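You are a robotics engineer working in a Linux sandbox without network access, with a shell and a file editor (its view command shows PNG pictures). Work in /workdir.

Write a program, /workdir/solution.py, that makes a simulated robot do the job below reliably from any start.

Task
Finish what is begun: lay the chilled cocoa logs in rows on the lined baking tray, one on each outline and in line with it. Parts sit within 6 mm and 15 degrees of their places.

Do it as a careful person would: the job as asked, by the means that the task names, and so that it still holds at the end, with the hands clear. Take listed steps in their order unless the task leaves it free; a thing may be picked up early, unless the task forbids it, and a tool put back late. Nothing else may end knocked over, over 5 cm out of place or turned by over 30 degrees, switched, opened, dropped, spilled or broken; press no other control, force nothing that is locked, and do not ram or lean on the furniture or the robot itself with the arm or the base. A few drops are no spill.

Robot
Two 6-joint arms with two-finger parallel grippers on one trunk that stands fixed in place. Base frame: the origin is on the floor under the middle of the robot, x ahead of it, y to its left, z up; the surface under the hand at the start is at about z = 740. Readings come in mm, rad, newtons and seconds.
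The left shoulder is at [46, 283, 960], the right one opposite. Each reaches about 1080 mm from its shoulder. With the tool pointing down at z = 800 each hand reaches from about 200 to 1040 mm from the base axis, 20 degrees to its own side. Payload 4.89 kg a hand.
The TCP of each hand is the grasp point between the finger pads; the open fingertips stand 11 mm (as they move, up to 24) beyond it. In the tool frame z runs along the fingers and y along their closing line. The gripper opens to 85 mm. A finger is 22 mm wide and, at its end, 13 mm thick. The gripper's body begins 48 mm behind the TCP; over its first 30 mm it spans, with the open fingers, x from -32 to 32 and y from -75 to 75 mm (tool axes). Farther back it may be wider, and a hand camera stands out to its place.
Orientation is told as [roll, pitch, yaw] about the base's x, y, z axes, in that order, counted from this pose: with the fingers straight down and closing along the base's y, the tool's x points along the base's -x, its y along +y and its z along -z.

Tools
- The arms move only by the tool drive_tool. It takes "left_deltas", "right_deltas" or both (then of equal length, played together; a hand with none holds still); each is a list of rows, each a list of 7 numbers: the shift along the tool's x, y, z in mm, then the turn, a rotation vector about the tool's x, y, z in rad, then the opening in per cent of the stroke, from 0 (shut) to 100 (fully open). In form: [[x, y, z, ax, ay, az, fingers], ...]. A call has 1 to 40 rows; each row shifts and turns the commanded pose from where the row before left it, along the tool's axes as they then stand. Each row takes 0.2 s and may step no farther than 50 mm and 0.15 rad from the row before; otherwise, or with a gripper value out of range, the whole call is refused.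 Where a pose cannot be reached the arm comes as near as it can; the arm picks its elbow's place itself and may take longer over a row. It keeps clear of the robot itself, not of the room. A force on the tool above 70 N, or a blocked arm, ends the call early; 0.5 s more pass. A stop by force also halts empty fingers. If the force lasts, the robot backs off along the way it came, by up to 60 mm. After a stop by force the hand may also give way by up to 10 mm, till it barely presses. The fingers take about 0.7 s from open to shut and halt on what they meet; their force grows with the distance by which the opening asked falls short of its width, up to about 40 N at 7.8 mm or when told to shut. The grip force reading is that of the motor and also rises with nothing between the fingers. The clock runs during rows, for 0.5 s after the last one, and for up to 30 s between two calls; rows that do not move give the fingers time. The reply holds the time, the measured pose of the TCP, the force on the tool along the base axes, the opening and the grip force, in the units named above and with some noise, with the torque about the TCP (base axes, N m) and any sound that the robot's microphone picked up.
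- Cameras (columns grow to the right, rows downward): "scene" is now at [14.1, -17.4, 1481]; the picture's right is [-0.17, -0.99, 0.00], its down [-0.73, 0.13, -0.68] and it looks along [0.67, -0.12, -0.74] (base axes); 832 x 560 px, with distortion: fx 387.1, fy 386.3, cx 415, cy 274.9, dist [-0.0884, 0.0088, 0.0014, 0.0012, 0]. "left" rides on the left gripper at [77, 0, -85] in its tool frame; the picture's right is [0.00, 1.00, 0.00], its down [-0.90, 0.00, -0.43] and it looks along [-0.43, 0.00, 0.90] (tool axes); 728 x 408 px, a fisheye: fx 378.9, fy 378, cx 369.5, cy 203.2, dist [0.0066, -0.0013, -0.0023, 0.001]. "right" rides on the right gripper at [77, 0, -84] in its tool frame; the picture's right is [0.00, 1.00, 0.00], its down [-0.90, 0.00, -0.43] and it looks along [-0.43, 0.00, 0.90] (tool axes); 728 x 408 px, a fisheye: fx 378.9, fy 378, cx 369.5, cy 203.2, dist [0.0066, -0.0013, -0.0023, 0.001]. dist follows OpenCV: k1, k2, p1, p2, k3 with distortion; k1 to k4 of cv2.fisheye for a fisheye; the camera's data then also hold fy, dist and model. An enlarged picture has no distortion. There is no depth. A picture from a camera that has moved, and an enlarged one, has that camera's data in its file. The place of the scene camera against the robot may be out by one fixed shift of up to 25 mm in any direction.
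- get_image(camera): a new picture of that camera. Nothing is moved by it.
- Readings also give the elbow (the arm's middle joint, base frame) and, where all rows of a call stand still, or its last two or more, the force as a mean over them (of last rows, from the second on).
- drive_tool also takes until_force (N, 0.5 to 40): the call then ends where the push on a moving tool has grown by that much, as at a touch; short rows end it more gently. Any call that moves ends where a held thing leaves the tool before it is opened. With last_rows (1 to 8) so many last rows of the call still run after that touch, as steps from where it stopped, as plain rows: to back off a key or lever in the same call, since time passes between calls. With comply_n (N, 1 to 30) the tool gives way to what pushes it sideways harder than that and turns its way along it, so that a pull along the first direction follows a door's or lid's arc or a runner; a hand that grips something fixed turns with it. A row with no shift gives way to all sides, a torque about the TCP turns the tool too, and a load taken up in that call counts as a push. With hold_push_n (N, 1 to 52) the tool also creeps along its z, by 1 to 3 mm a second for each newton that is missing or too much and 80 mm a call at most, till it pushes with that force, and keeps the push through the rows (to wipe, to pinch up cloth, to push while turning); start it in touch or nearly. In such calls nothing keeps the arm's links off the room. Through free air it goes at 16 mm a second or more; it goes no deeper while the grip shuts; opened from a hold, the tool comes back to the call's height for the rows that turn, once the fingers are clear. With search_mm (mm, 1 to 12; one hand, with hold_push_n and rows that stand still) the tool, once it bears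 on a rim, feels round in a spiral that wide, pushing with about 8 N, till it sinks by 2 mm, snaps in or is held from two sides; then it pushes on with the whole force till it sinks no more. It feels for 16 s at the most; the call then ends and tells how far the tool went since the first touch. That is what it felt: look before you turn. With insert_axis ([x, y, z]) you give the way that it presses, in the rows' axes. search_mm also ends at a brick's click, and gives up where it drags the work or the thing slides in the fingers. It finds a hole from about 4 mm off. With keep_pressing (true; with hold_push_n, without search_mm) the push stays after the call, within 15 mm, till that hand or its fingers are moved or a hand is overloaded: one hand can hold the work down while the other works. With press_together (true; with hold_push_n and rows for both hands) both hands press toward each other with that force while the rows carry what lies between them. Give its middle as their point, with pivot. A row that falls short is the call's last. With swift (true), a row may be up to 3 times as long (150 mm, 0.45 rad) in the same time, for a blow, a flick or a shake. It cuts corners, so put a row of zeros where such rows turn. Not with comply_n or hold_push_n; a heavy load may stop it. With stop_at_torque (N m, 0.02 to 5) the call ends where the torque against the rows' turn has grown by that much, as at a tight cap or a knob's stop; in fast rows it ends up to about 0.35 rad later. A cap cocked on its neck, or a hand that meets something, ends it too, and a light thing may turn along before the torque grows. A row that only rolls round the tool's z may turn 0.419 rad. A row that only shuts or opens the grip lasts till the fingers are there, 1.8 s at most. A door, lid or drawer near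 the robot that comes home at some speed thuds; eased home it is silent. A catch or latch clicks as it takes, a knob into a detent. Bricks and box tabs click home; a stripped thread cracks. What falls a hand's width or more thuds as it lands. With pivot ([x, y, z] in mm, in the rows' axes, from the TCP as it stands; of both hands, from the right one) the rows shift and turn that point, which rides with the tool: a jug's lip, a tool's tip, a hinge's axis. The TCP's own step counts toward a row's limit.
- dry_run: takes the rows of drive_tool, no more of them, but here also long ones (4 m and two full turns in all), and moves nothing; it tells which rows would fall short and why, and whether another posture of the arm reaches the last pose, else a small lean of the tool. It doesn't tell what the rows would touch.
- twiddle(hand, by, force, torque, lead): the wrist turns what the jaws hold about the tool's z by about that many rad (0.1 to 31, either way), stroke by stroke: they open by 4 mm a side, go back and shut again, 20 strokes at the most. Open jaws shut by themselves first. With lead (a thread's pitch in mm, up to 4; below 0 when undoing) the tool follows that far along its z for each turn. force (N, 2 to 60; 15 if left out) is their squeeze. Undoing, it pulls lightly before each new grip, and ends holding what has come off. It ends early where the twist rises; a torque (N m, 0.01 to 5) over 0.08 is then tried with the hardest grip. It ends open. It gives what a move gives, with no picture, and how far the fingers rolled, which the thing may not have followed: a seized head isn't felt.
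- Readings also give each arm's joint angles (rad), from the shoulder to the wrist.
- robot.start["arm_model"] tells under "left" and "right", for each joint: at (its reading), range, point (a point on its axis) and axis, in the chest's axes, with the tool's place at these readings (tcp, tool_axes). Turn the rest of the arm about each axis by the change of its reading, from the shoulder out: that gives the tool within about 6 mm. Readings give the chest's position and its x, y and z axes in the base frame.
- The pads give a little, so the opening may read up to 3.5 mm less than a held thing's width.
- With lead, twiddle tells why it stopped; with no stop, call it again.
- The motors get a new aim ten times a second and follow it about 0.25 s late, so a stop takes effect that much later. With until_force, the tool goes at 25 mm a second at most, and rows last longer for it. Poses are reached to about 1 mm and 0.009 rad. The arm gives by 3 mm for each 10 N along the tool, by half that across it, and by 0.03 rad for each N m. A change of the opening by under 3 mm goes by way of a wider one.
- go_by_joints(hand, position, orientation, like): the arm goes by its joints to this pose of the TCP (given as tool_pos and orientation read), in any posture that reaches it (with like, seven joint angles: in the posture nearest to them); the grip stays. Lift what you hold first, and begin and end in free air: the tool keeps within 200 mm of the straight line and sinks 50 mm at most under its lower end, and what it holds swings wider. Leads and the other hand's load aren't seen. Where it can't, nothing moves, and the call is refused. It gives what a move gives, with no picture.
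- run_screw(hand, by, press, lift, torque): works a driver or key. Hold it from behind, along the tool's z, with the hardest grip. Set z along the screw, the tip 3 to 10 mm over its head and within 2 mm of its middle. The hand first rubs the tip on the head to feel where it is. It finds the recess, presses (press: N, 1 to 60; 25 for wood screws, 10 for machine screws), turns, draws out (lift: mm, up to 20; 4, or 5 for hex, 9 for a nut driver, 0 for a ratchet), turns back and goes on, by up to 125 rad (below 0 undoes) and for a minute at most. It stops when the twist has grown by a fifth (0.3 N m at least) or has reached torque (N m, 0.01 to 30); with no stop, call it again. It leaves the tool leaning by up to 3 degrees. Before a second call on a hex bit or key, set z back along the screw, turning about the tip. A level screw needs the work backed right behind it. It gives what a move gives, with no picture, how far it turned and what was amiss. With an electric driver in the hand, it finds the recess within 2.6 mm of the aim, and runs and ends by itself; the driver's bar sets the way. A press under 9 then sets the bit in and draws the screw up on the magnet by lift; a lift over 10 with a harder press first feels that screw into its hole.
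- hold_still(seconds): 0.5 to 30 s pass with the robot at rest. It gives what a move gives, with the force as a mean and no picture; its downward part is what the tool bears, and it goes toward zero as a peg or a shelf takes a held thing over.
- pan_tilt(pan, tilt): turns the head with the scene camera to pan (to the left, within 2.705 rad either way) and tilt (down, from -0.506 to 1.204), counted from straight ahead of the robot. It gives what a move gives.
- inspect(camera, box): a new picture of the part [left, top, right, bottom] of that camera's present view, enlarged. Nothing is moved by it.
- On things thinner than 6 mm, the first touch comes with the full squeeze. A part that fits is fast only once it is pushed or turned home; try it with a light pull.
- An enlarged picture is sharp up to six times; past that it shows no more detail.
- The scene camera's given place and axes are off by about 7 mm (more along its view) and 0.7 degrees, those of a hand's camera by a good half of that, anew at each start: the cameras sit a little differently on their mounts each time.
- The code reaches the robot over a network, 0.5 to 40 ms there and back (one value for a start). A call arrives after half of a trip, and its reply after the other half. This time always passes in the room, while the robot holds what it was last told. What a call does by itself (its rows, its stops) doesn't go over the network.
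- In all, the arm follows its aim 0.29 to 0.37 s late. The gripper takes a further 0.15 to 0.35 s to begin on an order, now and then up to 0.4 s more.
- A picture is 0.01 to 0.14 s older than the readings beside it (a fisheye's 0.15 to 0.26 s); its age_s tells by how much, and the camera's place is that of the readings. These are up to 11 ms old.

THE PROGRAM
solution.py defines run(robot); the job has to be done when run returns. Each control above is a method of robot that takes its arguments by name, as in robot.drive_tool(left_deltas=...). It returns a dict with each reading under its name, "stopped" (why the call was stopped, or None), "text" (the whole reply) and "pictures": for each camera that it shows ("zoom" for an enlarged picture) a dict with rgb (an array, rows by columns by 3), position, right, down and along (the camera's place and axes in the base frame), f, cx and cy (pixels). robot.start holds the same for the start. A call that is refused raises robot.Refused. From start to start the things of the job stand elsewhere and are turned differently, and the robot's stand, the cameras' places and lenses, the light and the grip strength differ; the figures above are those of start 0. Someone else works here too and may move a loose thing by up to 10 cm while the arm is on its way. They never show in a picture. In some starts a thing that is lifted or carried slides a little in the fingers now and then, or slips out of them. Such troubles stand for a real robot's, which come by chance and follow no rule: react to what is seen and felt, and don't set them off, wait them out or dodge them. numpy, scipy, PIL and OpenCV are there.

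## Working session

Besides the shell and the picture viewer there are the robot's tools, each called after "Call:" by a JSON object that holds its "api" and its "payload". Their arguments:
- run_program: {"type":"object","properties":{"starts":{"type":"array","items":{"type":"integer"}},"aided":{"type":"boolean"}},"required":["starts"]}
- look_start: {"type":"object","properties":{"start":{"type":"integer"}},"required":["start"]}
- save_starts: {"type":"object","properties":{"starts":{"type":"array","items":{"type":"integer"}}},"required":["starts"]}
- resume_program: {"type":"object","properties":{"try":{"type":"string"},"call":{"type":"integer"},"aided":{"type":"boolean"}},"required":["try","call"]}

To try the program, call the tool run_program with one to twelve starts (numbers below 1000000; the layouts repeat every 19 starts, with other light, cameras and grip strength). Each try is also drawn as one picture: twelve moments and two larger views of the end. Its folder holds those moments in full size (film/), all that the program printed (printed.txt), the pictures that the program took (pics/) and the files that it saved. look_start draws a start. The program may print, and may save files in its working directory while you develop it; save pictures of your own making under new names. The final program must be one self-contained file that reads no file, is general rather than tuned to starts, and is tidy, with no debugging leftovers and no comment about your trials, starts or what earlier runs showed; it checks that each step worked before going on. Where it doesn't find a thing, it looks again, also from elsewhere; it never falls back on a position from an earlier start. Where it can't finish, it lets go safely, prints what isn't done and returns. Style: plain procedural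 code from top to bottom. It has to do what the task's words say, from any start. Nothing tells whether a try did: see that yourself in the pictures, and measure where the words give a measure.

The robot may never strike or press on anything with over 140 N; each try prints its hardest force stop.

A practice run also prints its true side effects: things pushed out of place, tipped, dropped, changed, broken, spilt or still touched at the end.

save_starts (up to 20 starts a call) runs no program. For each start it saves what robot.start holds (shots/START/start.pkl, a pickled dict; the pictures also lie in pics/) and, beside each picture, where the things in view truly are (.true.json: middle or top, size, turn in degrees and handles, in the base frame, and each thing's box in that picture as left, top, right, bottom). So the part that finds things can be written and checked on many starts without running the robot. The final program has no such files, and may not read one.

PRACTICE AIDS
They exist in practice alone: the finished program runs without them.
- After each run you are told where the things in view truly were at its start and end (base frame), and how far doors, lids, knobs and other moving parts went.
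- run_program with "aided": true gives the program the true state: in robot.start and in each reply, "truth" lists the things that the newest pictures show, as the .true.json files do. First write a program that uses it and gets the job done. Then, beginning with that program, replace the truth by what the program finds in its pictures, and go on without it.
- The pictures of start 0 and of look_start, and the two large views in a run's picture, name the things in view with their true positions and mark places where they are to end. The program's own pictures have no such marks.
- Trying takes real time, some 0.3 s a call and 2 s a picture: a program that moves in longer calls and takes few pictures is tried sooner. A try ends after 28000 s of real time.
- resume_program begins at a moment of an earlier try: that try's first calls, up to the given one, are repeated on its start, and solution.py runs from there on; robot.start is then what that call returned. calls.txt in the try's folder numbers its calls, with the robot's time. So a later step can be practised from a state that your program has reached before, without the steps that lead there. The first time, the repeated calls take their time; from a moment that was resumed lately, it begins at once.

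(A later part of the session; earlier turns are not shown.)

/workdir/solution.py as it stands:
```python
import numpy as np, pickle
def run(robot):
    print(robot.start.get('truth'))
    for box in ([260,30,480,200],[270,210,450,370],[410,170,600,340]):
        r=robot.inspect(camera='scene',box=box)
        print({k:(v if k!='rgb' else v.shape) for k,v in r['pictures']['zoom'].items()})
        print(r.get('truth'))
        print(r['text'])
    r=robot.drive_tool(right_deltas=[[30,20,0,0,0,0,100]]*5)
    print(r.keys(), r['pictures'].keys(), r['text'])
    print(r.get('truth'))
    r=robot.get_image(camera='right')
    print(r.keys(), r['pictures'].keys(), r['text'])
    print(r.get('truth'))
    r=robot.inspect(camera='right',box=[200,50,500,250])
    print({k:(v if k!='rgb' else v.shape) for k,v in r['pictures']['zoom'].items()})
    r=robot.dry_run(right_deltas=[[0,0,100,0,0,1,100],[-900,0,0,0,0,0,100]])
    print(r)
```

View /workdir/runs/002_start10/film.png

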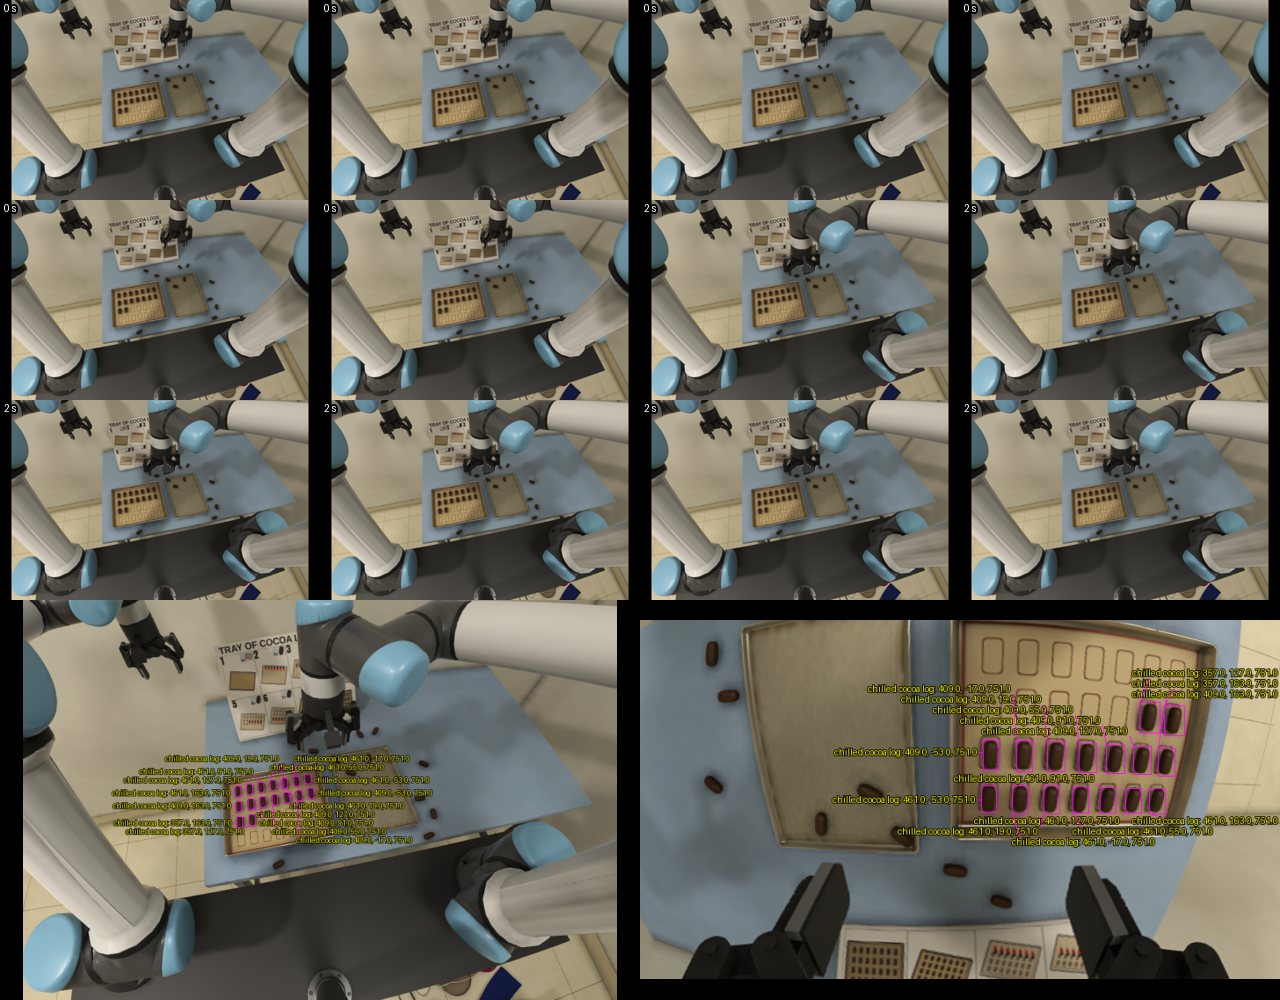

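View /workdir/runs/002_start10/pics/001_zoom.png

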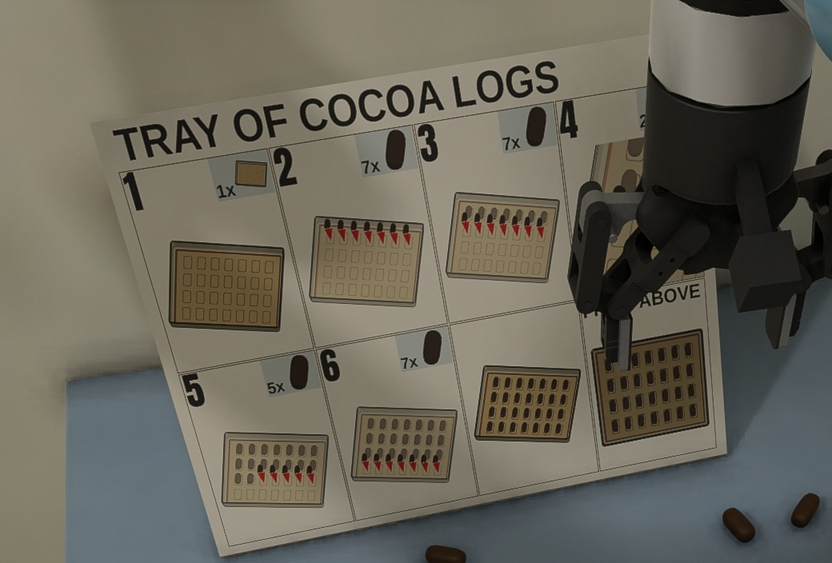

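View /workdir/runs/002_start10/pics/002_zoom.png

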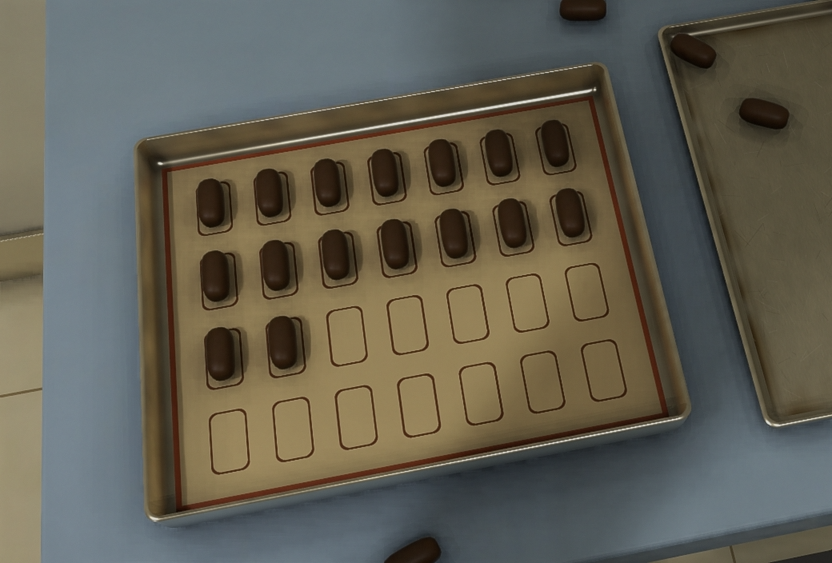

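View /workdir/runs/002_start10/pics/003_zoom.png

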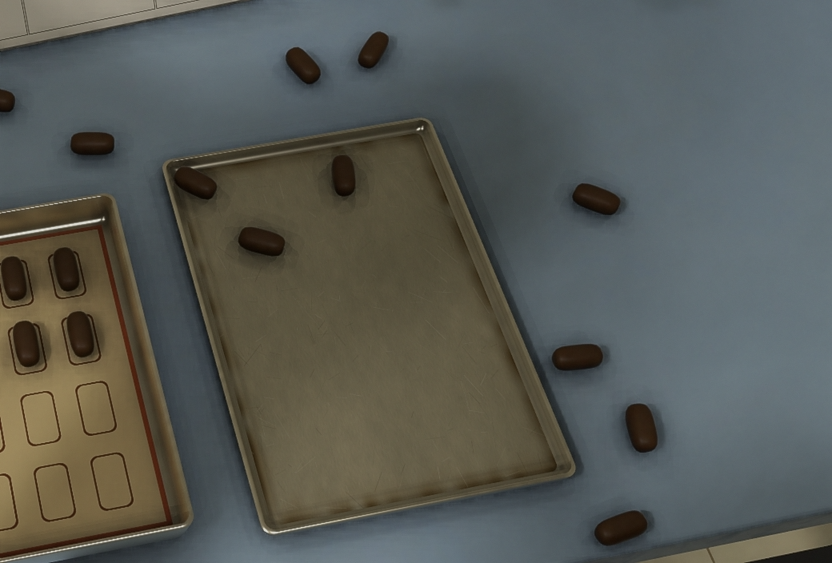

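View /workdir/runs/002_start10/pics/006_zoom.png

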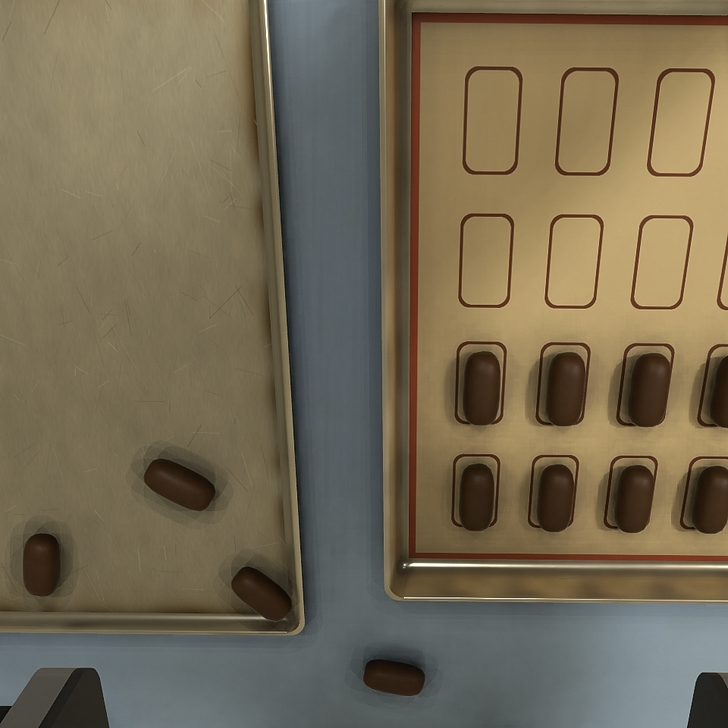

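```bash
cd /workdir; cat > base.py <<'EOF'
import numpy as np, cv2, pickle
from scipy.spatial.transform import Rotation as Rot
R0=np.diag([-1.,1,-1])
S={}
def tool_R(yaw,pitch=0,roll=0): return Rot.from_euler('xyz',[roll,pitch,yaw]).as_matrix()@R0
def pose(hand):
    r=S['r']; return np.array(r[hand+'_tool_pos'],float), Rot.from_euler('xyz',r[hand+'_orientation']).as_matrix()@R0
def rows_to(hand,p1,R1,op,step=45,n=1):
    p0,Ra=pose(hand); w=Rot.from_matrix(Ra.T@R1).as_rotvec(); d=np.array(p1)-p0
    n=int(max(n,np.ceil(np.linalg.norm(d)/step),np.ceil(np.linalg.norm(w)/0.14)))
    rows=[];R=Ra
    for i in range(n):
        rows.append([*(R.T@d/n),*(w/n),op]); R=R@Rot.from_rotvec(w/n).as_matrix()
    return [[float(v) for v in r] for r in rows]
def move(robot,hand,p1,R1,op,step=45,n=1,**kw):
    rows=rows_to(hand,p1,R1,op,step,n)
    for i in range(0,len(rows),40):
        S['r']=robot.drive_tool(**{hand+'_deltas':rows[i:i+40]},**kw)
    r=S['r']
    print('move',np.round(p1,1),'->',r[hand+'_tool_pos'],r[hand+'_orientation'],'w',r[hand+'_gripper_width'],'F',r[hand+'_contact_force'],r['stopped'],'t',r['t'])
    return r
EOF
cat base.py > solution.py; cat >> solution.py <<'EOF'
def run(robot):
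    S['r']=robot.start
    p,R=pose('left')
    move(robot,'left',[p[0],p[1],1100],R,100)
    move(robot,'left',[330,480,1100],R,100)
    print(S['r']['text'])
    h='right'
    move(robot,h,[450,-450,950],tool_R(0),25)
    for op in (0,19,25,32,40,50,60):
        move(robot,h,[450,-450,790],tool_R(0),op)
        S['r']=robot.drive_tool(right_deltas=[[0,0,0,0,0,0,op]]*3)
        move(robot,h,[450,-450,770],tool_R(0),op)
        r=move(robot,h,[450,-450,750],tool_R(0),op,step=1,until_force=3)
        S['r']=r=robot.hold_still(seconds=0.5); print('  hold',r['right_tool_pos'],r['right_contact_force'],r['right_gripper_width'],r['right_finger_force'])
    move(robot,h,[450,-450,950],tool_R(0),28)
    for i in range(3):
        move(robot,h,[420,-100,1150],tool_R(0),28)
    print(S['r']['text'])
    r=robot.pan_tilt(pan=-0.2,tilt=0.55)
    robot.get_image(camera='scene')
    # side view of the right hand from the left hand's camera
    move(robot,'left',[420,250,1150],tool_R(0),100)
    Rl=Rot.from_euler('x',-np.pi/2).as_matrix()@tool_R(np.pi/2)
    robot.inspect(camera='scene',box=[320,170,520,400])
    move(robot,h,[420,-100,1150],tool_R(1.4),28)
    print(S['r']['text'])
    robot.inspect(camera='scene',box=[320,170,520,400])
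    robot.get_image(camera='right')
    robot.inspect(camera='right',box=[220,160,520,408])
EOF
```

```text
(no output)
```

Call:
{"api": "run_program", "payload": {"starts": [10]}}

```text
start 10: the program ran to its end; ended at 56 s after 50 calls; force stops 2, the hardest at 70 N; side effects: none; picture: runs/003_start10/film.png
truly, at the start (base frame, mm): chilled cocoa log middle [461.0, 163.0, 751.0], turned -90.0 degrees; chilled cocoa log middle [461.0, 127.0, 751.0], turned -90.0 degrees; chilled cocoa log middle [461.0, 91.0, 751.0], turned -90.0 degrees; chilled cocoa log middle [461.0, 55.0, 751.0], turned -90.0 degrees; chilled cocoa log middle [461.0, 19.0, 751.0], turned -90.0 degrees; chilled cocoa log middle [461.0, -17.0, 751.0], turned -90.0 degrees; chilled cocoa log middle [461.0, -53.0, 751.0], turned -90.0 degrees; chilled cocoa log middle [409.0, 163.0, 751.0], turned -90.0 degrees; chilled cocoa log middle [409.0, 127.0, 751.0], turned -90.0 degrees; chilled cocoa log middle [409.0, 91.0, 751.0], turned -90.0 degrees; chilled cocoa log middle [409.0, 55.0, 751.0], turned -90.0 degrees; chilled cocoa log middle [409.0, 19.0, 751.0], turned -90.0 degrees; chilled cocoa log middle [409.0, -17.0, 751.0], turned -90.0 degrees; chilled cocoa log middle [409.0, -53.0, 751.0], turned -90.0 degrees; chilled cocoa log middle [357.0, 163.0, 751.0], turned -90.0 degrees; chilled cocoa log middle [357.0, 127.0, 751.0], turned -90.0 degrees
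truly, at the end (base frame, mm): chilled cocoa log middle [461.0, 163.0, 751.0], turned -90.0 degrees; chilled cocoa log middle [461.0, 127.0, 751.0], turned -90.0 degrees; chilled cocoa log middle [461.0, 91.0, 751.0], turned -90.0 degrees; chilled cocoa log middle [461.0, 55.0, 751.0], turned -90.0 degrees; chilled cocoa log middle [461.0, 19.0, 751.0], turned -90.0 degrees; chilled cocoa log middle [461.0, -17.0, 751.0], turned -90.0 degrees; chilled cocoa log middle [461.0, -53.0, 751.0], turned -90.0 degrees; chilled cocoa log middle [409.0, 163.0, 751.0], turned -90.0 degrees; chilled cocoa log middle [409.0, 127.0, 751.0], turned -90.0 degrees; chilled cocoa log middle [409.0, 91.0, 751.0], turned -90.0 degrees; chilled cocoa log middle [409.0, 55.0, 751.0], turned -90.0 degrees; chilled cocoa log middle [409.0, 19.0, 751.0], turned -90.0 degrees; chilled cocoa log middle [409.0, -17.0, 751.0], turned -90.0 degrees; chilled cocoa log middle [409.0, -53.0, 751.0], turned -90.0 degrees; chilled cocoa log middle [357.0, 163.0, 751.0], turned -90.0 degrees; chilled cocoa log middle [357.0, 127.0, 751.0], turned -90.0 degrees
as was asked; the commanded pose now lies on the row's line, as far along as the tool got t 43.6
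  hold [450.6, -450.3, 775.3] [-0.1, 1.1, 4.7] 51.9 1.5
move [ 450 -450  950] -> [449.4, -450.4, 948.6] [-0.007, -0.006, 0.0] w 23.8 F [0.2, -0.1, -0.2] None t 46.0
move [ 420 -100 1150] -> [419.1, -97.2, 1149.4] [-0.005, 0.0, 0.0] w 23.8 F [0.9, -0.3, -0.3] None t 48.6
move [ 420 -100 1150] -> [420.1, -100.2, 1149.9] [-0.002, 0.002, -0.001] w 23.8 F [0.7, 0.3, 0.3] None t 49.4
move [ 420 -100 1150] -> [420.2, -100.3, 1149.9] [0.007, 0.0, 0.0] w 23.8 F [0.4, 0.7, 0.2] None t 50.2
t: 50.2
left_tool_pos: [329.4, 478.4, 1098.9]
left_orientation: [0.0, 0.0, 0.0]
left_contact_force: [-0.6, -0.8, 0.1]
left_wrist_torque: [0.04, -0.02, 0.01]
left_gripper_width: 85.3
left_finger_force: 0.0
left_joint angles: [-0.721, -0.627, 0.0, 2.103, 1.477, 1.571, -0.721]
left_elbow: [-121.7, 248.8, 1306.9]
right_tool_pos: [420.2, -100.3, 1149.9]
right_orientation: [0.007, 0.0, 0.0]
right_contact_force: [0.4, 0.7, 0.2]
right_wrist_torque: [0.0, -0.01, -0.01]
right_gripper_width: 23.8
right_finger_force: 0.1
right_joint angles: [0.44, -0.072, 0.0, 1.623, 1.555, 1.564, 0.442]
right_elbow: [28.8, -429.5, 1383.9]
right joints allow a turn about the tool's z of: [2.618, -3.491]
chest position: [0.0, -0.1, 960.0]
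chest axes: [[1.0, 0.0, 0.0], [0.0, 1.0, 0.0], [0.0, 0.0, 1.0]]
head pan, tilt: [-0.206, 1.051]
stops so far: 2, the hardest at 70 N
move [ 420  250 1150] -> [420.2, 249.3, 1151.3] [0.004, 0.002, 0.0] w 85.3 F [0.2, -0.9, 0.8] None t 53.4
move [ 420 -100 1150] -> [421.6, -99.9, 1150.8] [0.0, 0.004, 1.405] w 23.8 F [-0.4, -0.6, 0.5] None t 56.3
t: 56.3
left_tool_pos: [420.4, 249.3, 1151.1]
left_orientation: [0.0, 0.0, 0.0]
left_contact_force: [0.1, -0.2, -0.6]
left_wrist_torque: [-0.03, -0.01, 0.01]
left_gripper_width: 85.3
left_finger_force: 0.2
left_joint angles: [0.099, -0.276, 0.0, 1.785, 1.51, 1.571, 0.099]
left_elbow: [-53.8, 425.4, 1371.0]
right_tool_pos: [421.6, -99.9, 1150.8]
right_orientation: [0.0, 0.004, 1.405]
right_contact_force: [-0.4, -0.6, 0.5]
right_wrist_torque: [-0.02, 0.01, 0.01]
right_gripper_width: 23.8
right_finger_force: 0.0
right_joint angles: [0.445, -0.065, 0.0, 1.613, 1.546, 1.574, -0.96]
right_elbow: [35.6, -422.4, 1386.9]
right joints allow a turn about the tool's z of: [4.014, -2.094]
chest position: [0.0, -0.1, 960.0]
chest axes: [[1.0, 0.0, 0.0], [0.0, 1.0, 0.0], [0.0, 0.0, 1.0]]
head pan, tilt: [-0.201, 0.552]
stops so far: 2, the hardest at 70 N
```

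```bash
cd /workdir; grep -E "^move|hold" runs/003_start10/printed.txt | cut -c1-330; ls runs/003_start10/pics
```

```text
move [ 715.   290.9 1100. ] -> [715.8, 291.2, 1100.2] [0.0, -0.002, 0.0] w 85.3 F [0.6, -0.5, -0.7] None t 1.1
move [ 330  480 1100] -> [329.1, 478.1, 1098.6] [-0.002, -0.002, 0.0] w 85.3 F [0.5, -0.9, -1.0] None t 3.9
move [ 450 -450  950] -> [448.2, -451.3, 950.6] [0.002, 0.0, 0.002] w 21.6 F [-0.1, 0.9, 0.9] None t 5.9
move [ 450 -450  790] -> [451.9, -450.0, 789.5] [0.002, 0.002, 0.002] w 0.0 F [-0.1, -1.0, 0.4] None t 7.2
move [ 450 -450  770] -> [449.8, -449.8, 769.7] [0.002, 0.0, 0.002] w 0.0 F [0.5, -0.7, 0.1] None t 9.2
move [ 450 -450  750] -> [450.0, -448.9, 763.8] [-0.007, 0.002, -0.007] w 0.0 F [0.3, -0.5, 0.2] stopped in row 9 (right hand): the force on the tool changed by as much as was asked; the commanded pose now lies on the row's line, as far along as the tool got t 11.4
  hold [450.0, -448.9, 763.9] [0.6, 0.0, 0.4] 0.0 23.2
move [ 450 -450  790] -> [449.5, -451.3, 789.6] [0.002, 0.0, 0.002] w 15.8 F [0.4, -0.2, 0.9] None t 13.8
move [ 450 -450  770] -> [451.5, -451.2, 777.5] [0.007, 0.006, 0.002] w 15.6 F [-4.1, -3.3, 23.7] None t 15.8
move [ 450 -450  750] -> [451.5, -451.0, 777.4] [0.004, 0.002, 0.003] w 15.9 F [-0.5, -0.1, 0.7] stopped in row 2 (right hand): the force on the tool changed by as much as was asked; the commanded pose now lies on the row's line, as far along as the tool got t 16.8
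  hold [450.8, -449.9, 777.5] [0.0, 0.2, -0.2] 15.9 0.0
move [ 450 -450  790] -> [450.8, -450.1, 789.4] [0.002, 0.0, -0.005] w 20.9 F [0.2, -0.4, 0.7] None t 19.2
move [ 450 -450  770] -> [449.2, -450.0, 778.6] [0.0, 0.002, -0.002] w 20.9 F [-0.8, 0.9, 4.8] stopped in row 1 (right hand): the force on the tool passed its limit at 70 N (the readings are from after the stop); the commanded pose is now the measured one t 21.3
move [ 450 -450  750] -> [449.4, -450.2, 778.4] [0.0, 0.002, -0.004] w 20.9 F [-1.1, 0.6, 0.7] stopped in row 2 (right hand): the force on the tool changed by as much as was asked; the commanded pose now lies on the row's line, as far along as the tool got t 22.3
  hold [449.4, -450.2, 778.4] [-0.3, 0.0, -0.3] 20.9 0.0
move [ 450 -450  790] -> [449.6, -450.3, 790.0] [0.0, 0.002, -0.004] w 26.6 F [0.2, 0.0, -0.7] None t 24.7
move [ 450 -450  770] -> [450.0, -449.3, 778.6] [0.0, 0.002, 0.005] w 26.6 F [-1.1, -0.3, 2.7] stopped in row 1 (right hand): the force on the tool passed its limit at 70 N (the readings are from after the stop); the commanded pose is now the measured one t 26.8
move [ 450 -450  750] -> [450.1, -449.4, 778.6] [0.0, 0.002, 0.005] w 26.6 F [-0.1, -0.2, -0.2] stopped in row 3 (right hand): the force on the tool changed by as much as was asked; the commanded pose now lies on the row's line, as far along as the tool got t 27.9
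  hold [450.1, -449.4, 778.6] [-0.2, -0.5, 0.4] 26.6 0.0
move [ 450 -450  790] -> [451.0, -449.7, 789.7] [0.001, 0.001, -0.003] w 34.1 F [0.3, -0.6, 0.4] None t 30.2
move [ 450 -450  770] -> [451.1, -449.8, 777.5] [0.01, 0.002, -0.002] w 35.5 F [-0.3, 1.5, 18.3] None t 32.2
move [ 450 -450  750] -> [451.0, -450.0, 777.9] [0.007, 0.005, -0.003] w 34.0 F [0.4, -0.2, 2.2] stopped in row 1 (right hand): the force on the tool changed by as much as was asked; the commanded pose now lies on the row's line, as far along as the tool got t 33.0
  hold [450.6, -449.9, 777.7] [0.9, -0.2, 3.4] 34.0 0.9
move [ 450 -450  790] -> [449.4, -450.5, 789.9] [-0.005, -0.001, 0.005] w 42.8 F [-0.7, 0.1, -0.2] None t 35.4
move [ 450 -450  770] -> [448.6, -449.2, 776.1] [0.01, 0.004, 0.0] w 44.4 F [-3.6, 1.8, 17.5] None t 37.3
move [ 450 -450  750] -> [448.7, -449.1, 776.6] [0.009, -0.002, 0.001] w 43.0 F [0.7, -0.8, 3.7] stopped in row 2 (right hand): the force on the tool changed by as much as was asked; the commanded pose now lies on the row's line, as far along as the tool got t 38.3
  hold [448.6, -449.1, 776.4] [0.1, 1.0, 4.7] 43.7 1.5
move [ 450 -450  790] -> [449.4, -450.5, 789.1] [-0.004, 0.002, 0.0] w 51.5 F [-1.0, 0.2, 0.3] None t 40.6
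move [ 450 -450  770] -> [450.4, -450.1, 774.9] [0.009, -0.002, 0.002] w 52.9 F [-1.8, 1.7, 14.1] None t 42.6
move [ 450 -450  750] -> [450.6, -450.1, 775.3] [0.007, 0.0, 0.002] w 51.8 F [1.3, -1.2, 2.9] stopped in row 2 (right hand): the force on the tool changed by as much as was asked; the commanded pose now lies on the row's line, as far along as the tool got t 43.6
  hold [450.6, -450.3, 775.3] [-0.1, 1.1, 4.7] 51.9 1.5
move [ 450 -450  950] -> [449.4, -450.4, 948.6] [-0.007, -0.006, 0.0] w 23.8 F [0.2, -0.1, -0.2] None t 46.0
move [ 420 -100 1150] -> [419.1, -97.2, 1149.4] [-0.005, 0.0, 0.0] w 23.8 F [0.9, -0.3, -0.3] None t 48.6
move [ 420 -100 1150] -> [420.1, -100.2, 1149.9] [-0.002, 0.002, -0.001] w 23.8 F [0.7, 0.3, 0.3] None t 49.4
move [ 420 -100 1150] -> [420.2, -100.3, 1149.9] [0.007, 0.0, 0.0] w 23.8 F [0.4, 0.7, 0.2] None t 50.2
move [ 420  250 1150] -> [420.2, 249.3, 1151.3] [0.004, 0.002, 0.0] w 85.3 F [0.2, -0.9, 0.8] None t 53.4
move [ 420 -100 1150] -> [421.6, -99.9, 1150.8] [0.0, 0.004, 1.405] w 23.8 F [-0.4, -0.6, 0.5] None t 56.3
000_left.json
000_left.png
000_right.json
000_right.png
000_scene.json
000_scene.png
053_scene.json
053_scene.png
055_zoom.json
055_zoom.png
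057_zoom.json
057_zoom.png
058_right.json
058_right.png
059_zoom.json
059_zoom.png
```

```bash
cd /workdir; ls runs/003_start10/film; python3 -c "
from PIL import Image
import glob
f=sorted(glob.glob('runs/003_start10/film/*'))
print(Image.open(f[6]).size)
a=Image.open('runs/003_start10/pics/055_zoom.png');b=Image.open('runs/003_start10/pics/057_zoom.png');c=Image.open('runs/003_start10/pics/059_zoom.png')
print(a.size,b.size,c.size)
im=Image.new('RGB',(a.width*2,a.height+c.height));im.paste(a,(0,0));im.paste(b,(a.width,0));im.paste(c,(0,a.height))
d=Image.open(f[7]); im.paste(d,(c.width,a.height))
im.save('pics/t.png')
"
```

```text
00_0s.png
01_6s.png
02_11s.png
03_17s.png
04_22s.png
05_28s.png
06_33s.png
07_38s.png
08_44s.png
09_49s.png
10_52s.png
11_56s.png
(640, 400)
(832, 563) (832, 563) (728, 728)
```

View /workdir/pics/t.png

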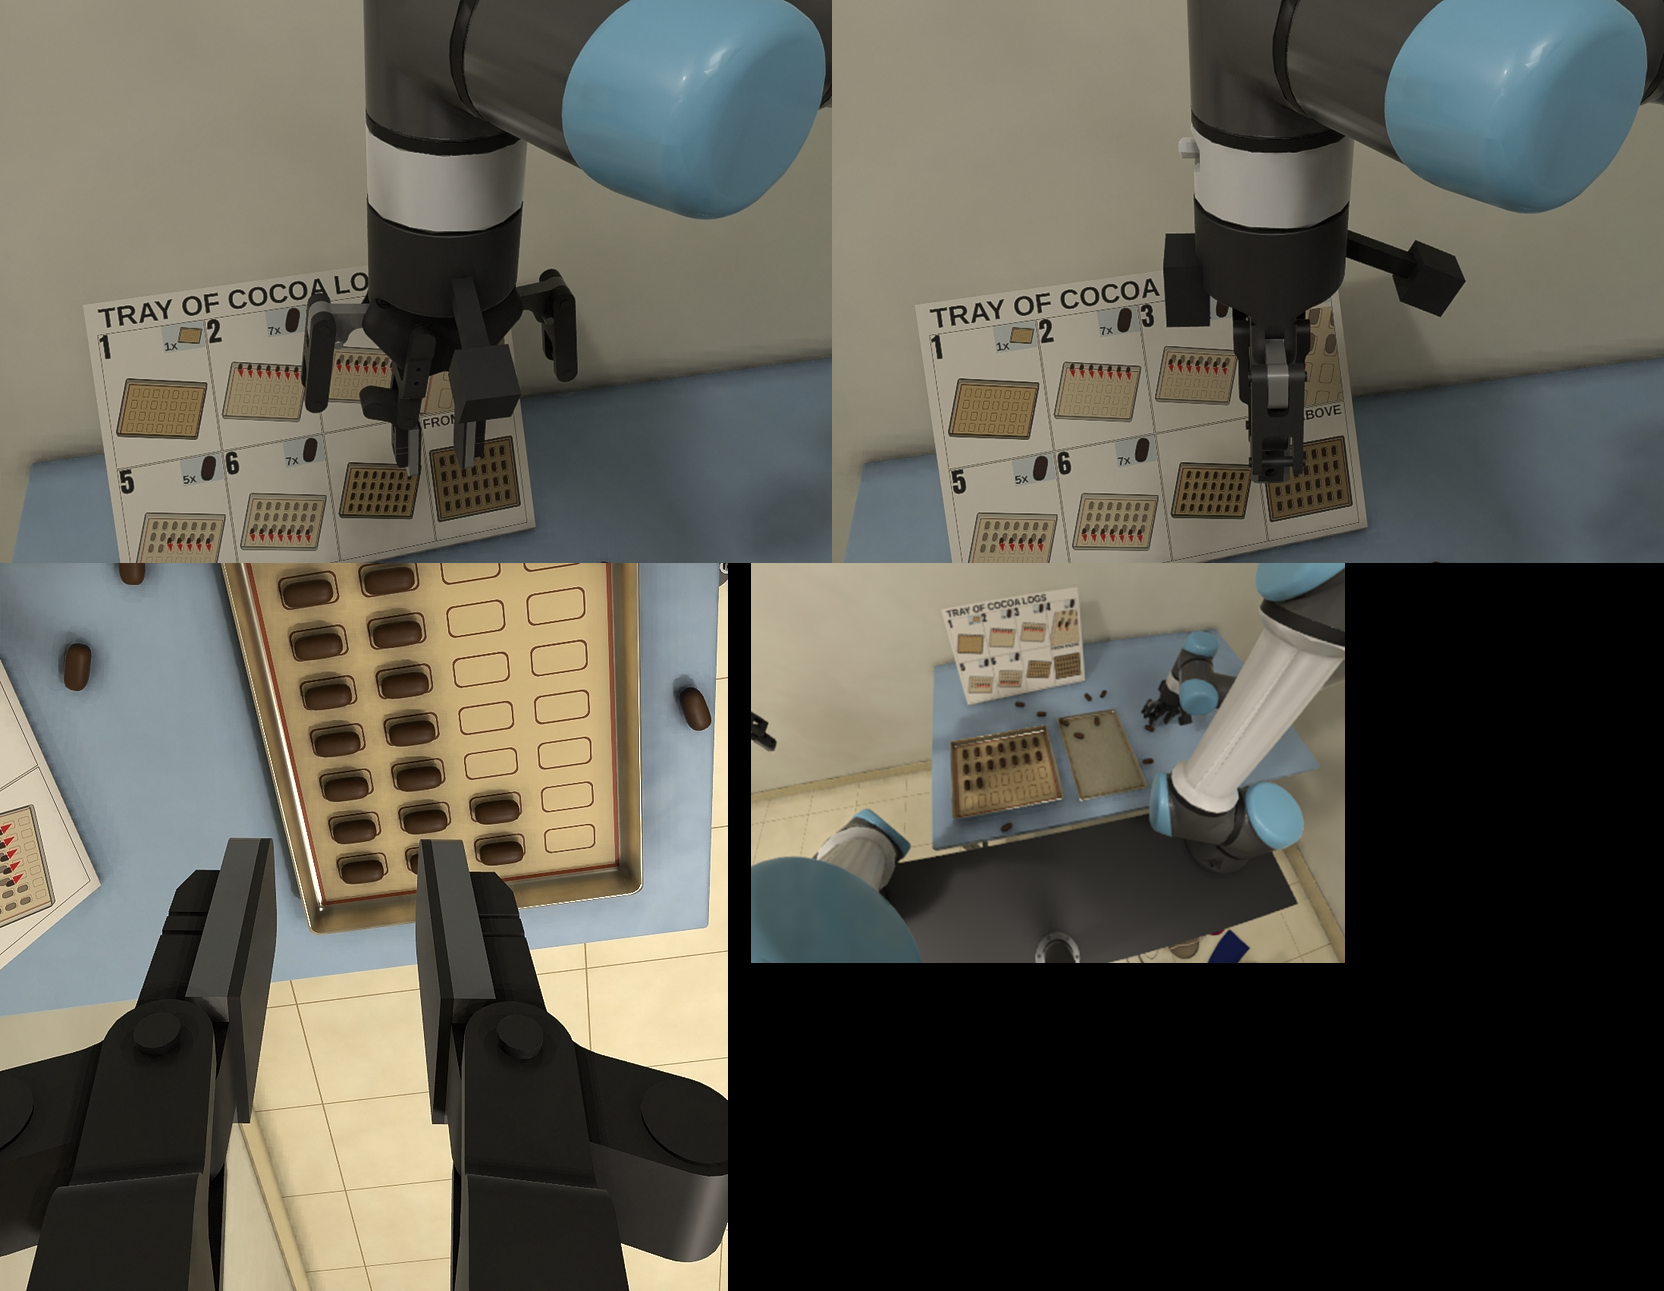

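```bash
cd /workdir
cat > vis.py <<'EOF'
import numpy as np, cv2
def project(pic, P):
    d=np.asarray(P,float)-pic['position']
    X,Y,Z=d@pic['right'],d@pic['down'],d@pic['along']
    ahead=Z>1
    Z=np.maximum(Z,1); x,y=X/Z,Y/Z
    r2=x*x+y*y
    k=pic.get('dist')
    if pic.get('model')=='fisheye':
        r=np.sqrt(r2)+1e-9; t=np.arctan(r); t2=t*t
        s=t*(1+t2*(k[0]+t2*(k[1]+t2*(k[2]+t2*k[3]))))/r
        x,y=x*s,y*s
    elif k is not None:
        s=1+r2*(k[0]+r2*(k[1]+r2*k[4]))
        x,y=x*s+2*k[2]*x*y+k[3]*(r2+2*x*x), y*s+k[2]*(r2+2*y*y)+2*k[3]*x*y
        ahead&=r2<3
    uv=np.stack([pic['cx']+pic['f']*x,pic['cy']+pic.get('fy',pic['f'])*y],-1)
    return np.where(ahead[...,None],uv,-1e4)
def ortho(pic,c,half,z,res):
    xs=np.arange(-half[0],half[0],res)+c[0]; ys=np.arange(-half[1],half[1],res)+c[1]
    X,Y=np.meshgrid(xs,ys)
    uv=project(pic,np.stack([X,Y,np.full_like(X,z)],-1)).astype(np.float32)
    im=cv2.remap(pic['rgb'],uv[...,0],uv[...,1],cv2.INTER_LINEAR)
    h,w=pic['rgb'].shape[:2]
    ok=(uv[...,0]>=0)&(uv[...,0]<=w-1)&(uv[...,1]>=0)&(uv[...,1]<=h-1)
    return im,ok,np.array([xs[0],ys[0]])
def disc(d):
    d=int(d)|1
    return cv2.getStructuringElement(cv2.MORPH_ELLIPSE,(d,d))
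def coarse(pic,z=748):
    res=2.
    im,ok,o=ortho(pic,(600,0),(520,750),z,res)
    g=cv2.GaussianBlur(im[...,:2].astype(np.float32).mean(2),(0,0),0.8)+5
    dark=1-g/cv2.morphologyEx(g,cv2.MORPH_CLOSE,disc(34/res))
    m=cv2.morphologyEx(((dark>0.42)&ok).astype(np.uint8),cv2.MORPH_OPEN,disc(8/res))
    n,lab,st,cen=cv2.connectedComponentsWithStats(m)
    P=np.array([o+cen[i]*res for i in range(1,n) if 200<st[i,4]*res*res<1000])
    best=[]
    for p in P:
        for q in P:
            d=q-p; L=np.linalg.norm(d)
            for k in (1,2,3):
                if abs(L/k-36)<3:
                    u=d/L; A=(P-p)@np.array([u,[-u[1],u[0]]]).T/[L/k,52*L/k/36]
                    I=np.round(A); good=(np.abs((A-I)*[36,52]).max(1)<7)&(np.abs(I)<=[6,3]).all(1)
                    if good.sum()>len(best): best=P[good]; bu=u
    return best,bu,P
EOF
python3 -c "
from vis import *
import pickle,json
for k in range(19):
    s=pickle.load(open(f'shots/{k}/start.pkl','rb'))
    T=np.array([t['centre'] for t in json.load(open(f'shots/{k}/pics/000_scene.true.json'))['things']])
    b,u,P=coarse(s['pictures']['scene'])
    print(k,len(P),len(b),np.round(b.mean(0)-T.mean(0)[:2]),np.round(np.degrees(np.arctan2(u[1],u[0]))))
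"
```

```text
0 42 16 [22.  9.] 134.0
1 36 16 [-1.  2.] 135.0
2 45 17 [11. 13.] 136.0
3 44 18 [28. -2.] 135.0
4 41 17 [-19.  36.] 134.0
5 41 18 [ 49. -21.] 135.0
6 43 16 [-17.  -8.] 135.0
7 37 18 [58. 22.] 136.0
8 46 18 [ 41. -15.] 136.0
9 43 16 [-1. 18.] 135.0
10 38 19 [ 17. -58.] 90.0
11 44 19 [11. -4.] 135.0
12 38 16 [-3. 16.] 135.0
13 45 17 [-16.  26.] 135.0
14 43 17 [ 14. -10.] 136.0
15 38 18 [44. -4.] 137.0
16 38 19 [ 33. -30.] 134.0
17 38 16 [-14.  14.] 135.0
18 37 17 [34.  6.] 135.0
```

```bash
cd /workdir; cat base.py vis.py > solution.py; cat >> solution.py <<'EOF'
def view(robot,h,T,H,yaw,tilt):
    R=tool_R(yaw)@Rot.from_euler('y',tilt).as_matrix()
    al=R@np.array([-0.43,0,0.903])
    cam=np.array(T)-al*H/abs(al[2])
    move(robot,h,cam-R@np.array([77,0,-85.]),R,100)
def snap(robot,h,name,box=None):
    if box is None: p=robot.get_image(camera=h)['pictures'][h]
    else: p=robot.inspect(camera=h,box=box)['pictures']['zoom']
    p['tool']=pose('right'); p['w']=S['r']['right_gripper_width']
    S['pics'][name]=p
    return p
def run(robot):
    S['r']=robot.start; S['pics']={}
    b,u,P=coarse(robot.start['pictures']['scene'])
    if u[1]>0: u=-u
    v=np.array([-u[1],u[0]])
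    C=np.median(b,0)-v*45+u*10
    p,R=pose('left')
    move(robot,'left',[p[0],p[1],1100],R,100)
    move(robot,'left',[330,500,1100],R,100)
    h='right'
    p,R=pose(h)
    move(robot,h,[p[0],p[1],1100],R,100)
    F=C+u*290
    uv=project(robot.start['pictures']['scene'],[*(C+u*200),740])
    snap(robot,'scene','scene',[int(uv[0]-170),int(uv[1]-115),int(uv[0]+170),int(uv[1]+115)])
    yt=np.arctan2(v[1],v[0])
    Z=[166,0,574,408]
    view(robot,h,[*(F+v*30),740],460,yt,0.445)
    snap(robot,h,'F'); snap(robot,h,'Fz',Z)
    view(robot,h,[*(C-v*20),740],400,yt,0.445)
    snap(robot,h,'C'); snap(robot,h,'Cz',Z)
    q1=S['r']['right_joint angles'][0]
    view(robot,h,[*C,740],270,q1-1.5,0)
    snap(robot,h,'A',Z)
    view(robot,h,[*C,740],270,q1,0)
    snap(robot,h,'M',Z)
    view(robot,h,[*C,740],270,q1+1.5,0)
    snap(robot,h,'B',Z)
    pickle.dump(S['pics'],open('survey.pkl','wb'))
EOF
```

```text
(no output)
```

Call:
{"api": "run_program", "payload": {"starts": [0,10]}}

```text
start 0: the program ran to its end; ended at 22 s after 16 calls; force stops 0; side effects: none; picture: runs/004_start0/film.png
truly, at the start (base frame, mm): chilled cocoa log middle [529.0, 52.0, 751.0], turned -45.0 degrees; chilled cocoa log middle [554.0, 27.0, 751.0], turned -45.0 degrees; chilled cocoa log middle [580.0, 1.0, 751.0], turned -45.0 degrees; chilled cocoa log middle [605.0, -24.0, 751.0], turned -45.0 degrees; chilled cocoa log middle [631.0, -50.0, 751.0], turned -45.0 degrees; chilled cocoa log middle [656.0, -75.0, 751.0], turned -45.0 degrees; chilled cocoa log middle [682.0, -100.0, 751.0], turned -45.0 degrees; chilled cocoa log middle [492.0, 16.0, 751.0], turned -45.0 degrees; chilled cocoa log middle [518.0, -10.0, 751.0], turned -45.0 degrees;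 chilled cocoa log middle [543.0, -35.0, 751.0], turned -45.0 degrees; chilled cocoa log middle [569.0, -61.0, 751.0], turned -45.0 degrees; chilled cocoa log middle [594.0, -86.0, 751.0], turned -45.0 degrees; chilled cocoa log middle [619.0, -112.0, 751.0], turned -45.0 degrees; chilled cocoa log middle [645.0, -137.0, 751.0], turned -45.0 degrees; chilled cocoa log middle [455.0, -21.0, 751.0], turned -45.0 degrees; chilled cocoa log middle [481.0, -47.0, 751.0], turned -45.0 degrees
truly, at the end (base frame, mm): chilled cocoa log middle [529.0, 52.0, 751.0], turned -45.0 degrees; chilled cocoa log middle [554.0, 27.0, 751.0], turned -45.0 degrees; chilled cocoa log middle [580.0, 1.0, 751.0], turned -45.0 degrees; chilled cocoa log middle [605.0, -24.0, 751.0], turned -45.0 degrees; chilled cocoa log middle [631.0, -50.0, 751.0], turned -45.0 degrees; chilled cocoa log middle [656.0, -75.0, 751.0], turned -45.0 degrees; chilled cocoa log middle [682.0, -100.0, 751.0], turned -45.0 degrees; chilled cocoa log middle [492.0, 16.0, 751.0], turned -45.0 degrees; chilled cocoa log middle [518.0, -10.0, 751.0], turned -45.0 degrees; chilled cocoa log middle [543.0, -35.0, 751.0], turned -45.0 degrees; chilled cocoa log middle [569.0, -61.0, 751.0], turned -45.0 degrees; chilled cocoa log middle [594.0, -86.0, 751.0], turned -45.0 degrees; chilled cocoa log middle [619.0, -112.0, 751.0], turned -45.0 degrees; chilled cocoa log middle [645.0, -137.0, 751.0], turned -45.0 degrees; chilled cocoa log middle [455.0, -21.0, 751.0], turned -45.0 degrees; chilled cocoa log middle [481.0, -47.0, 751.0], turned -45.0 degrees
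move [ 639.5  226.8 1100. ] -> [638.9, 225.9, 1100.4] [0.0, -0.002, 0.0] w 85.5 F [0.1, -0.8, 0.1] None t 3.9
move [ 330  500 1100] -> [330.3, 499.5, 1099.9] [-0.004, -0.003, 0.0] w 85.5 F [-0.9, 0.7, 0.1] None t 6.5
move [ 608.9 -423.8 1100. ] -> [608.6, -424.9, 1100.5] [0.0, -0.001, 0.0] w 85.2 F [-0.2, -1.1, -0.1] None t 7.4
move [ 817.1 -236.1 1090.1] -> [787.1, -261.0, 1091.1] [-0.023, 0.384, 0.651] w 85.2 F [1.1, 0.2, 0.0] None t 9.8
move [ 580.4  -61.1 1030.1] -> [579.8, -60.9, 1028.1] [-0.003, 0.447, 0.757] w 85.2 F [0.5, -0.2, -0.3] None t 12.2
move [545.5 -25.4 925. ] -> [546.7, -26.3, 926.3] [0.005, 0.0, -1.052] w 85.2 F [-1.4, -0.4, -0.8] None t 15.9
move [524.4 -92.4 925. ] -> [524.3, -91.3, 925.1] [0.001, 0.0, 0.449] w 85.2 F [0.4, 0.8, -0.9] None t 18.9
move [ 589.8 -118.2  925. ] -> [589.2, -118.9, 924.9] [0.002, 0.003, 1.943] w 85.2 F [0.0, 0.3, -0.3] None t 21.8

start 10: the program ran to its end; ended at 21 s after 16 calls; force stops 0; side effects: none; picture: runs/004_start10/film.png
truly, at the start (base frame, mm): chilled cocoa log middle [461.0, 163.0, 751.0], turned -90.0 degrees; chilled cocoa log middle [461.0, 127.0, 751.0], turned -90.0 degrees; chilled cocoa log middle [461.0, 91.0, 751.0], turned -90.0 degrees; chilled cocoa log middle [461.0, 55.0, 751.0], turned -90.0 degrees; chilled cocoa log middle [461.0, 19.0, 751.0], turned -90.0 degrees; chilled cocoa log middle [461.0, -17.0, 751.0], turned -90.0 degrees; chilled cocoa log middle [461.0, -53.0, 751.0], turned -90.0 degrees; chilled cocoa log middle [409.0, 163.0, 751.0], turned -90.0 degrees; chilled cocoa log middle [409.0, 127.0, 751.0], turned -90.0 degrees; chilled cocoa log middle [409.0, 91.0, 751.0], turned -90.0 degrees; chilled cocoa log middle [409.0, 55.0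, 751.0], turned -90.0 degrees; chilled cocoa log middle [409.0, 19.0, 751.0], turned -90.0 degrees; chilled cocoa log middle [409.0, -17.0, 751.0], turned -90.0 degrees; chilled cocoa log middle [409.0, -53.0, 751.0], turned -90.0 degrees; chilled cocoa log middle [357.0, 163.0, 751.0], turned -90.0 degrees; chilled cocoa log middle [357.0, 127.0, 751.0], turned -90.0 degrees
truly, at the end (base frame, mm): chilled cocoa log middle [461.0, 163.0, 751.0], turned -90.0 degrees; chilled cocoa log middle [461.0, 127.0, 751.0], turned -90.0 degrees; chilled cocoa log middle [461.0, 91.0, 751.0], turned -90.0 degrees; chilled cocoa log middle [461.0, 55.0, 751.0], turned -90.0 degrees; chilled cocoa log middle [461.0, 19.0, 751.0], turned -90.0 degrees; chilled cocoa log middle [461.0, -17.0, 751.0], turned -90.0 degrees; chilled cocoa log middle [461.0, -53.0, 751.0], turned -90.0 degrees; chilled cocoa log middle [409.0, 163.0, 751.0], turned -90.0 degrees; chilled cocoa log middle [409.0, 127.0, 751.0], turned -90.0 degrees; chilled cocoa log middle [409.0, 91.0, 751.0], turned -90.0 degrees; chilled cocoa log middle [409.0, 55.0, 751.0], turned -90.0 degrees; chilled cocoa log middle [409.0, 19.0, 751.0], turned -90.0 degrees; chilled cocoa log middle [409.0, -17.0, 751.0], turned -90.0 degrees; chilled cocoa log middle [409.0, -53.0, 751.0], turned -90.0 degrees; chilled cocoa log middle [357.0, 163.0, 751.0], turned -90.0 degrees; chilled cocoa log middle [357.0, 127.0, 751.0], turned -90.0 degrees
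move [ 715.   290.9 1100. ] -> [715.9, 290.9, 1100.5] [0.0, -0.002, 0.0] w 85.3 F [0.6, -0.5, -0.4] None t 2.9
move [ 330  500 1100] -> [329.7, 499.1, 1099.2] [0.0, 0.0, 0.0] w 85.3 F [0.5, -0.9, -1.1] None t 6.4
move [ 529.6 -183.5 1100. ] -> [530.5, -185.3, 1101.0] [0.0, -0.002, 0.0] w 85.2 F [0.5, -0.5, 0.6] None t 7.6
move [ 475.9 -270.4 1090.1] -> [475.2, -269.2, 1089.5] [0.002, 0.443, -0.002] w 85.2 F [-0.3, 0.0, -0.9] None t 9.0
move [ 426.8   19.8 1030.1] -> [425.5, 18.0, 1027.9] [0.0, 0.447, -0.002] w 85.2 F [-0.7, 0.4, -0.7] None t 11.9
move [384.1  62.1 925. ] -> [384.7, 62.4, 925.8] [-0.004, 0.002, -0.964] w 85.2 F [-0.5, 0.3, 0.3] None t 14.3
move [369.4  -6.7 925. ] -> [370.0, -4.6, 925.4] [0.002, -0.003, 0.541] w 85.2 F [0.4, 0.5, -0.1] None t 18.0
move [436.9 -26.2 925. ] -> [437.6, -25.6, 926.3] [0.004, 0.002, 2.037] w 85.2 F [0.2, 0.7, 0.5] None t 20.9
```

```bash
cd /workdir; cat > mont.py <<'EOF'
import numpy as np, cv2
def mont(ims,cols,path,cell=None):
    if cell: ims=[cv2.resize(i,None,fx=cell/max(i.shape[:2]),fy=cell/max(i.shape[:2]),interpolation=cv2.INTER_AREA) for i in ims]
    ims=[i if i.ndim==3 else np.dstack([i]*3) for i in ims]
    h=max(i.shape[0] for i in ims); w=max(i.shape[1] for i in ims)
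    o=np.zeros((h*-(-len(ims)//cols),w*cols,3),np.uint8)
    for k,i in enumerate(ims): o[k//cols*h:k//cols*h+i.shape[0],k%cols*w:k%cols*w+i.shape[1]]=i
    cv2.imwrite(path,o[...,::-1])
EOF
ls runs/004_start0; python3 -c "
import pickle
from mont import *
d=pickle.load(open('runs/004_start0/survey.pkl','rb'))
for k,p in d.items(): print(k,p['rgb'].shape,p['f'],p['cx'],p['cy'])
mont([d[k]['rgb'] for k in ('scene','F','Fz','C','Cz','A','M','B')],4,'pics/t.png',480)
"
```

```text
calls.txt
film
film.png
pics
printed.txt
solution.py
survey.pkl
scene (563, 832, 3) 916.4 346.0 312.0
F (408, 728, 3) 378.9 369.5 203.2
Fz (728, 728, 3) 540.8 362.8 362.1
C (408, 728, 3) 378.9 369.5 203.2
Cz (728, 728, 3) 540.8 362.8 362.1
A (728, 728, 3) 540.8 362.8 362.1
M (728, 728, 3) 540.8 362.8 362.1
B (728, 728, 3) 540.8 362.8 362.1
```

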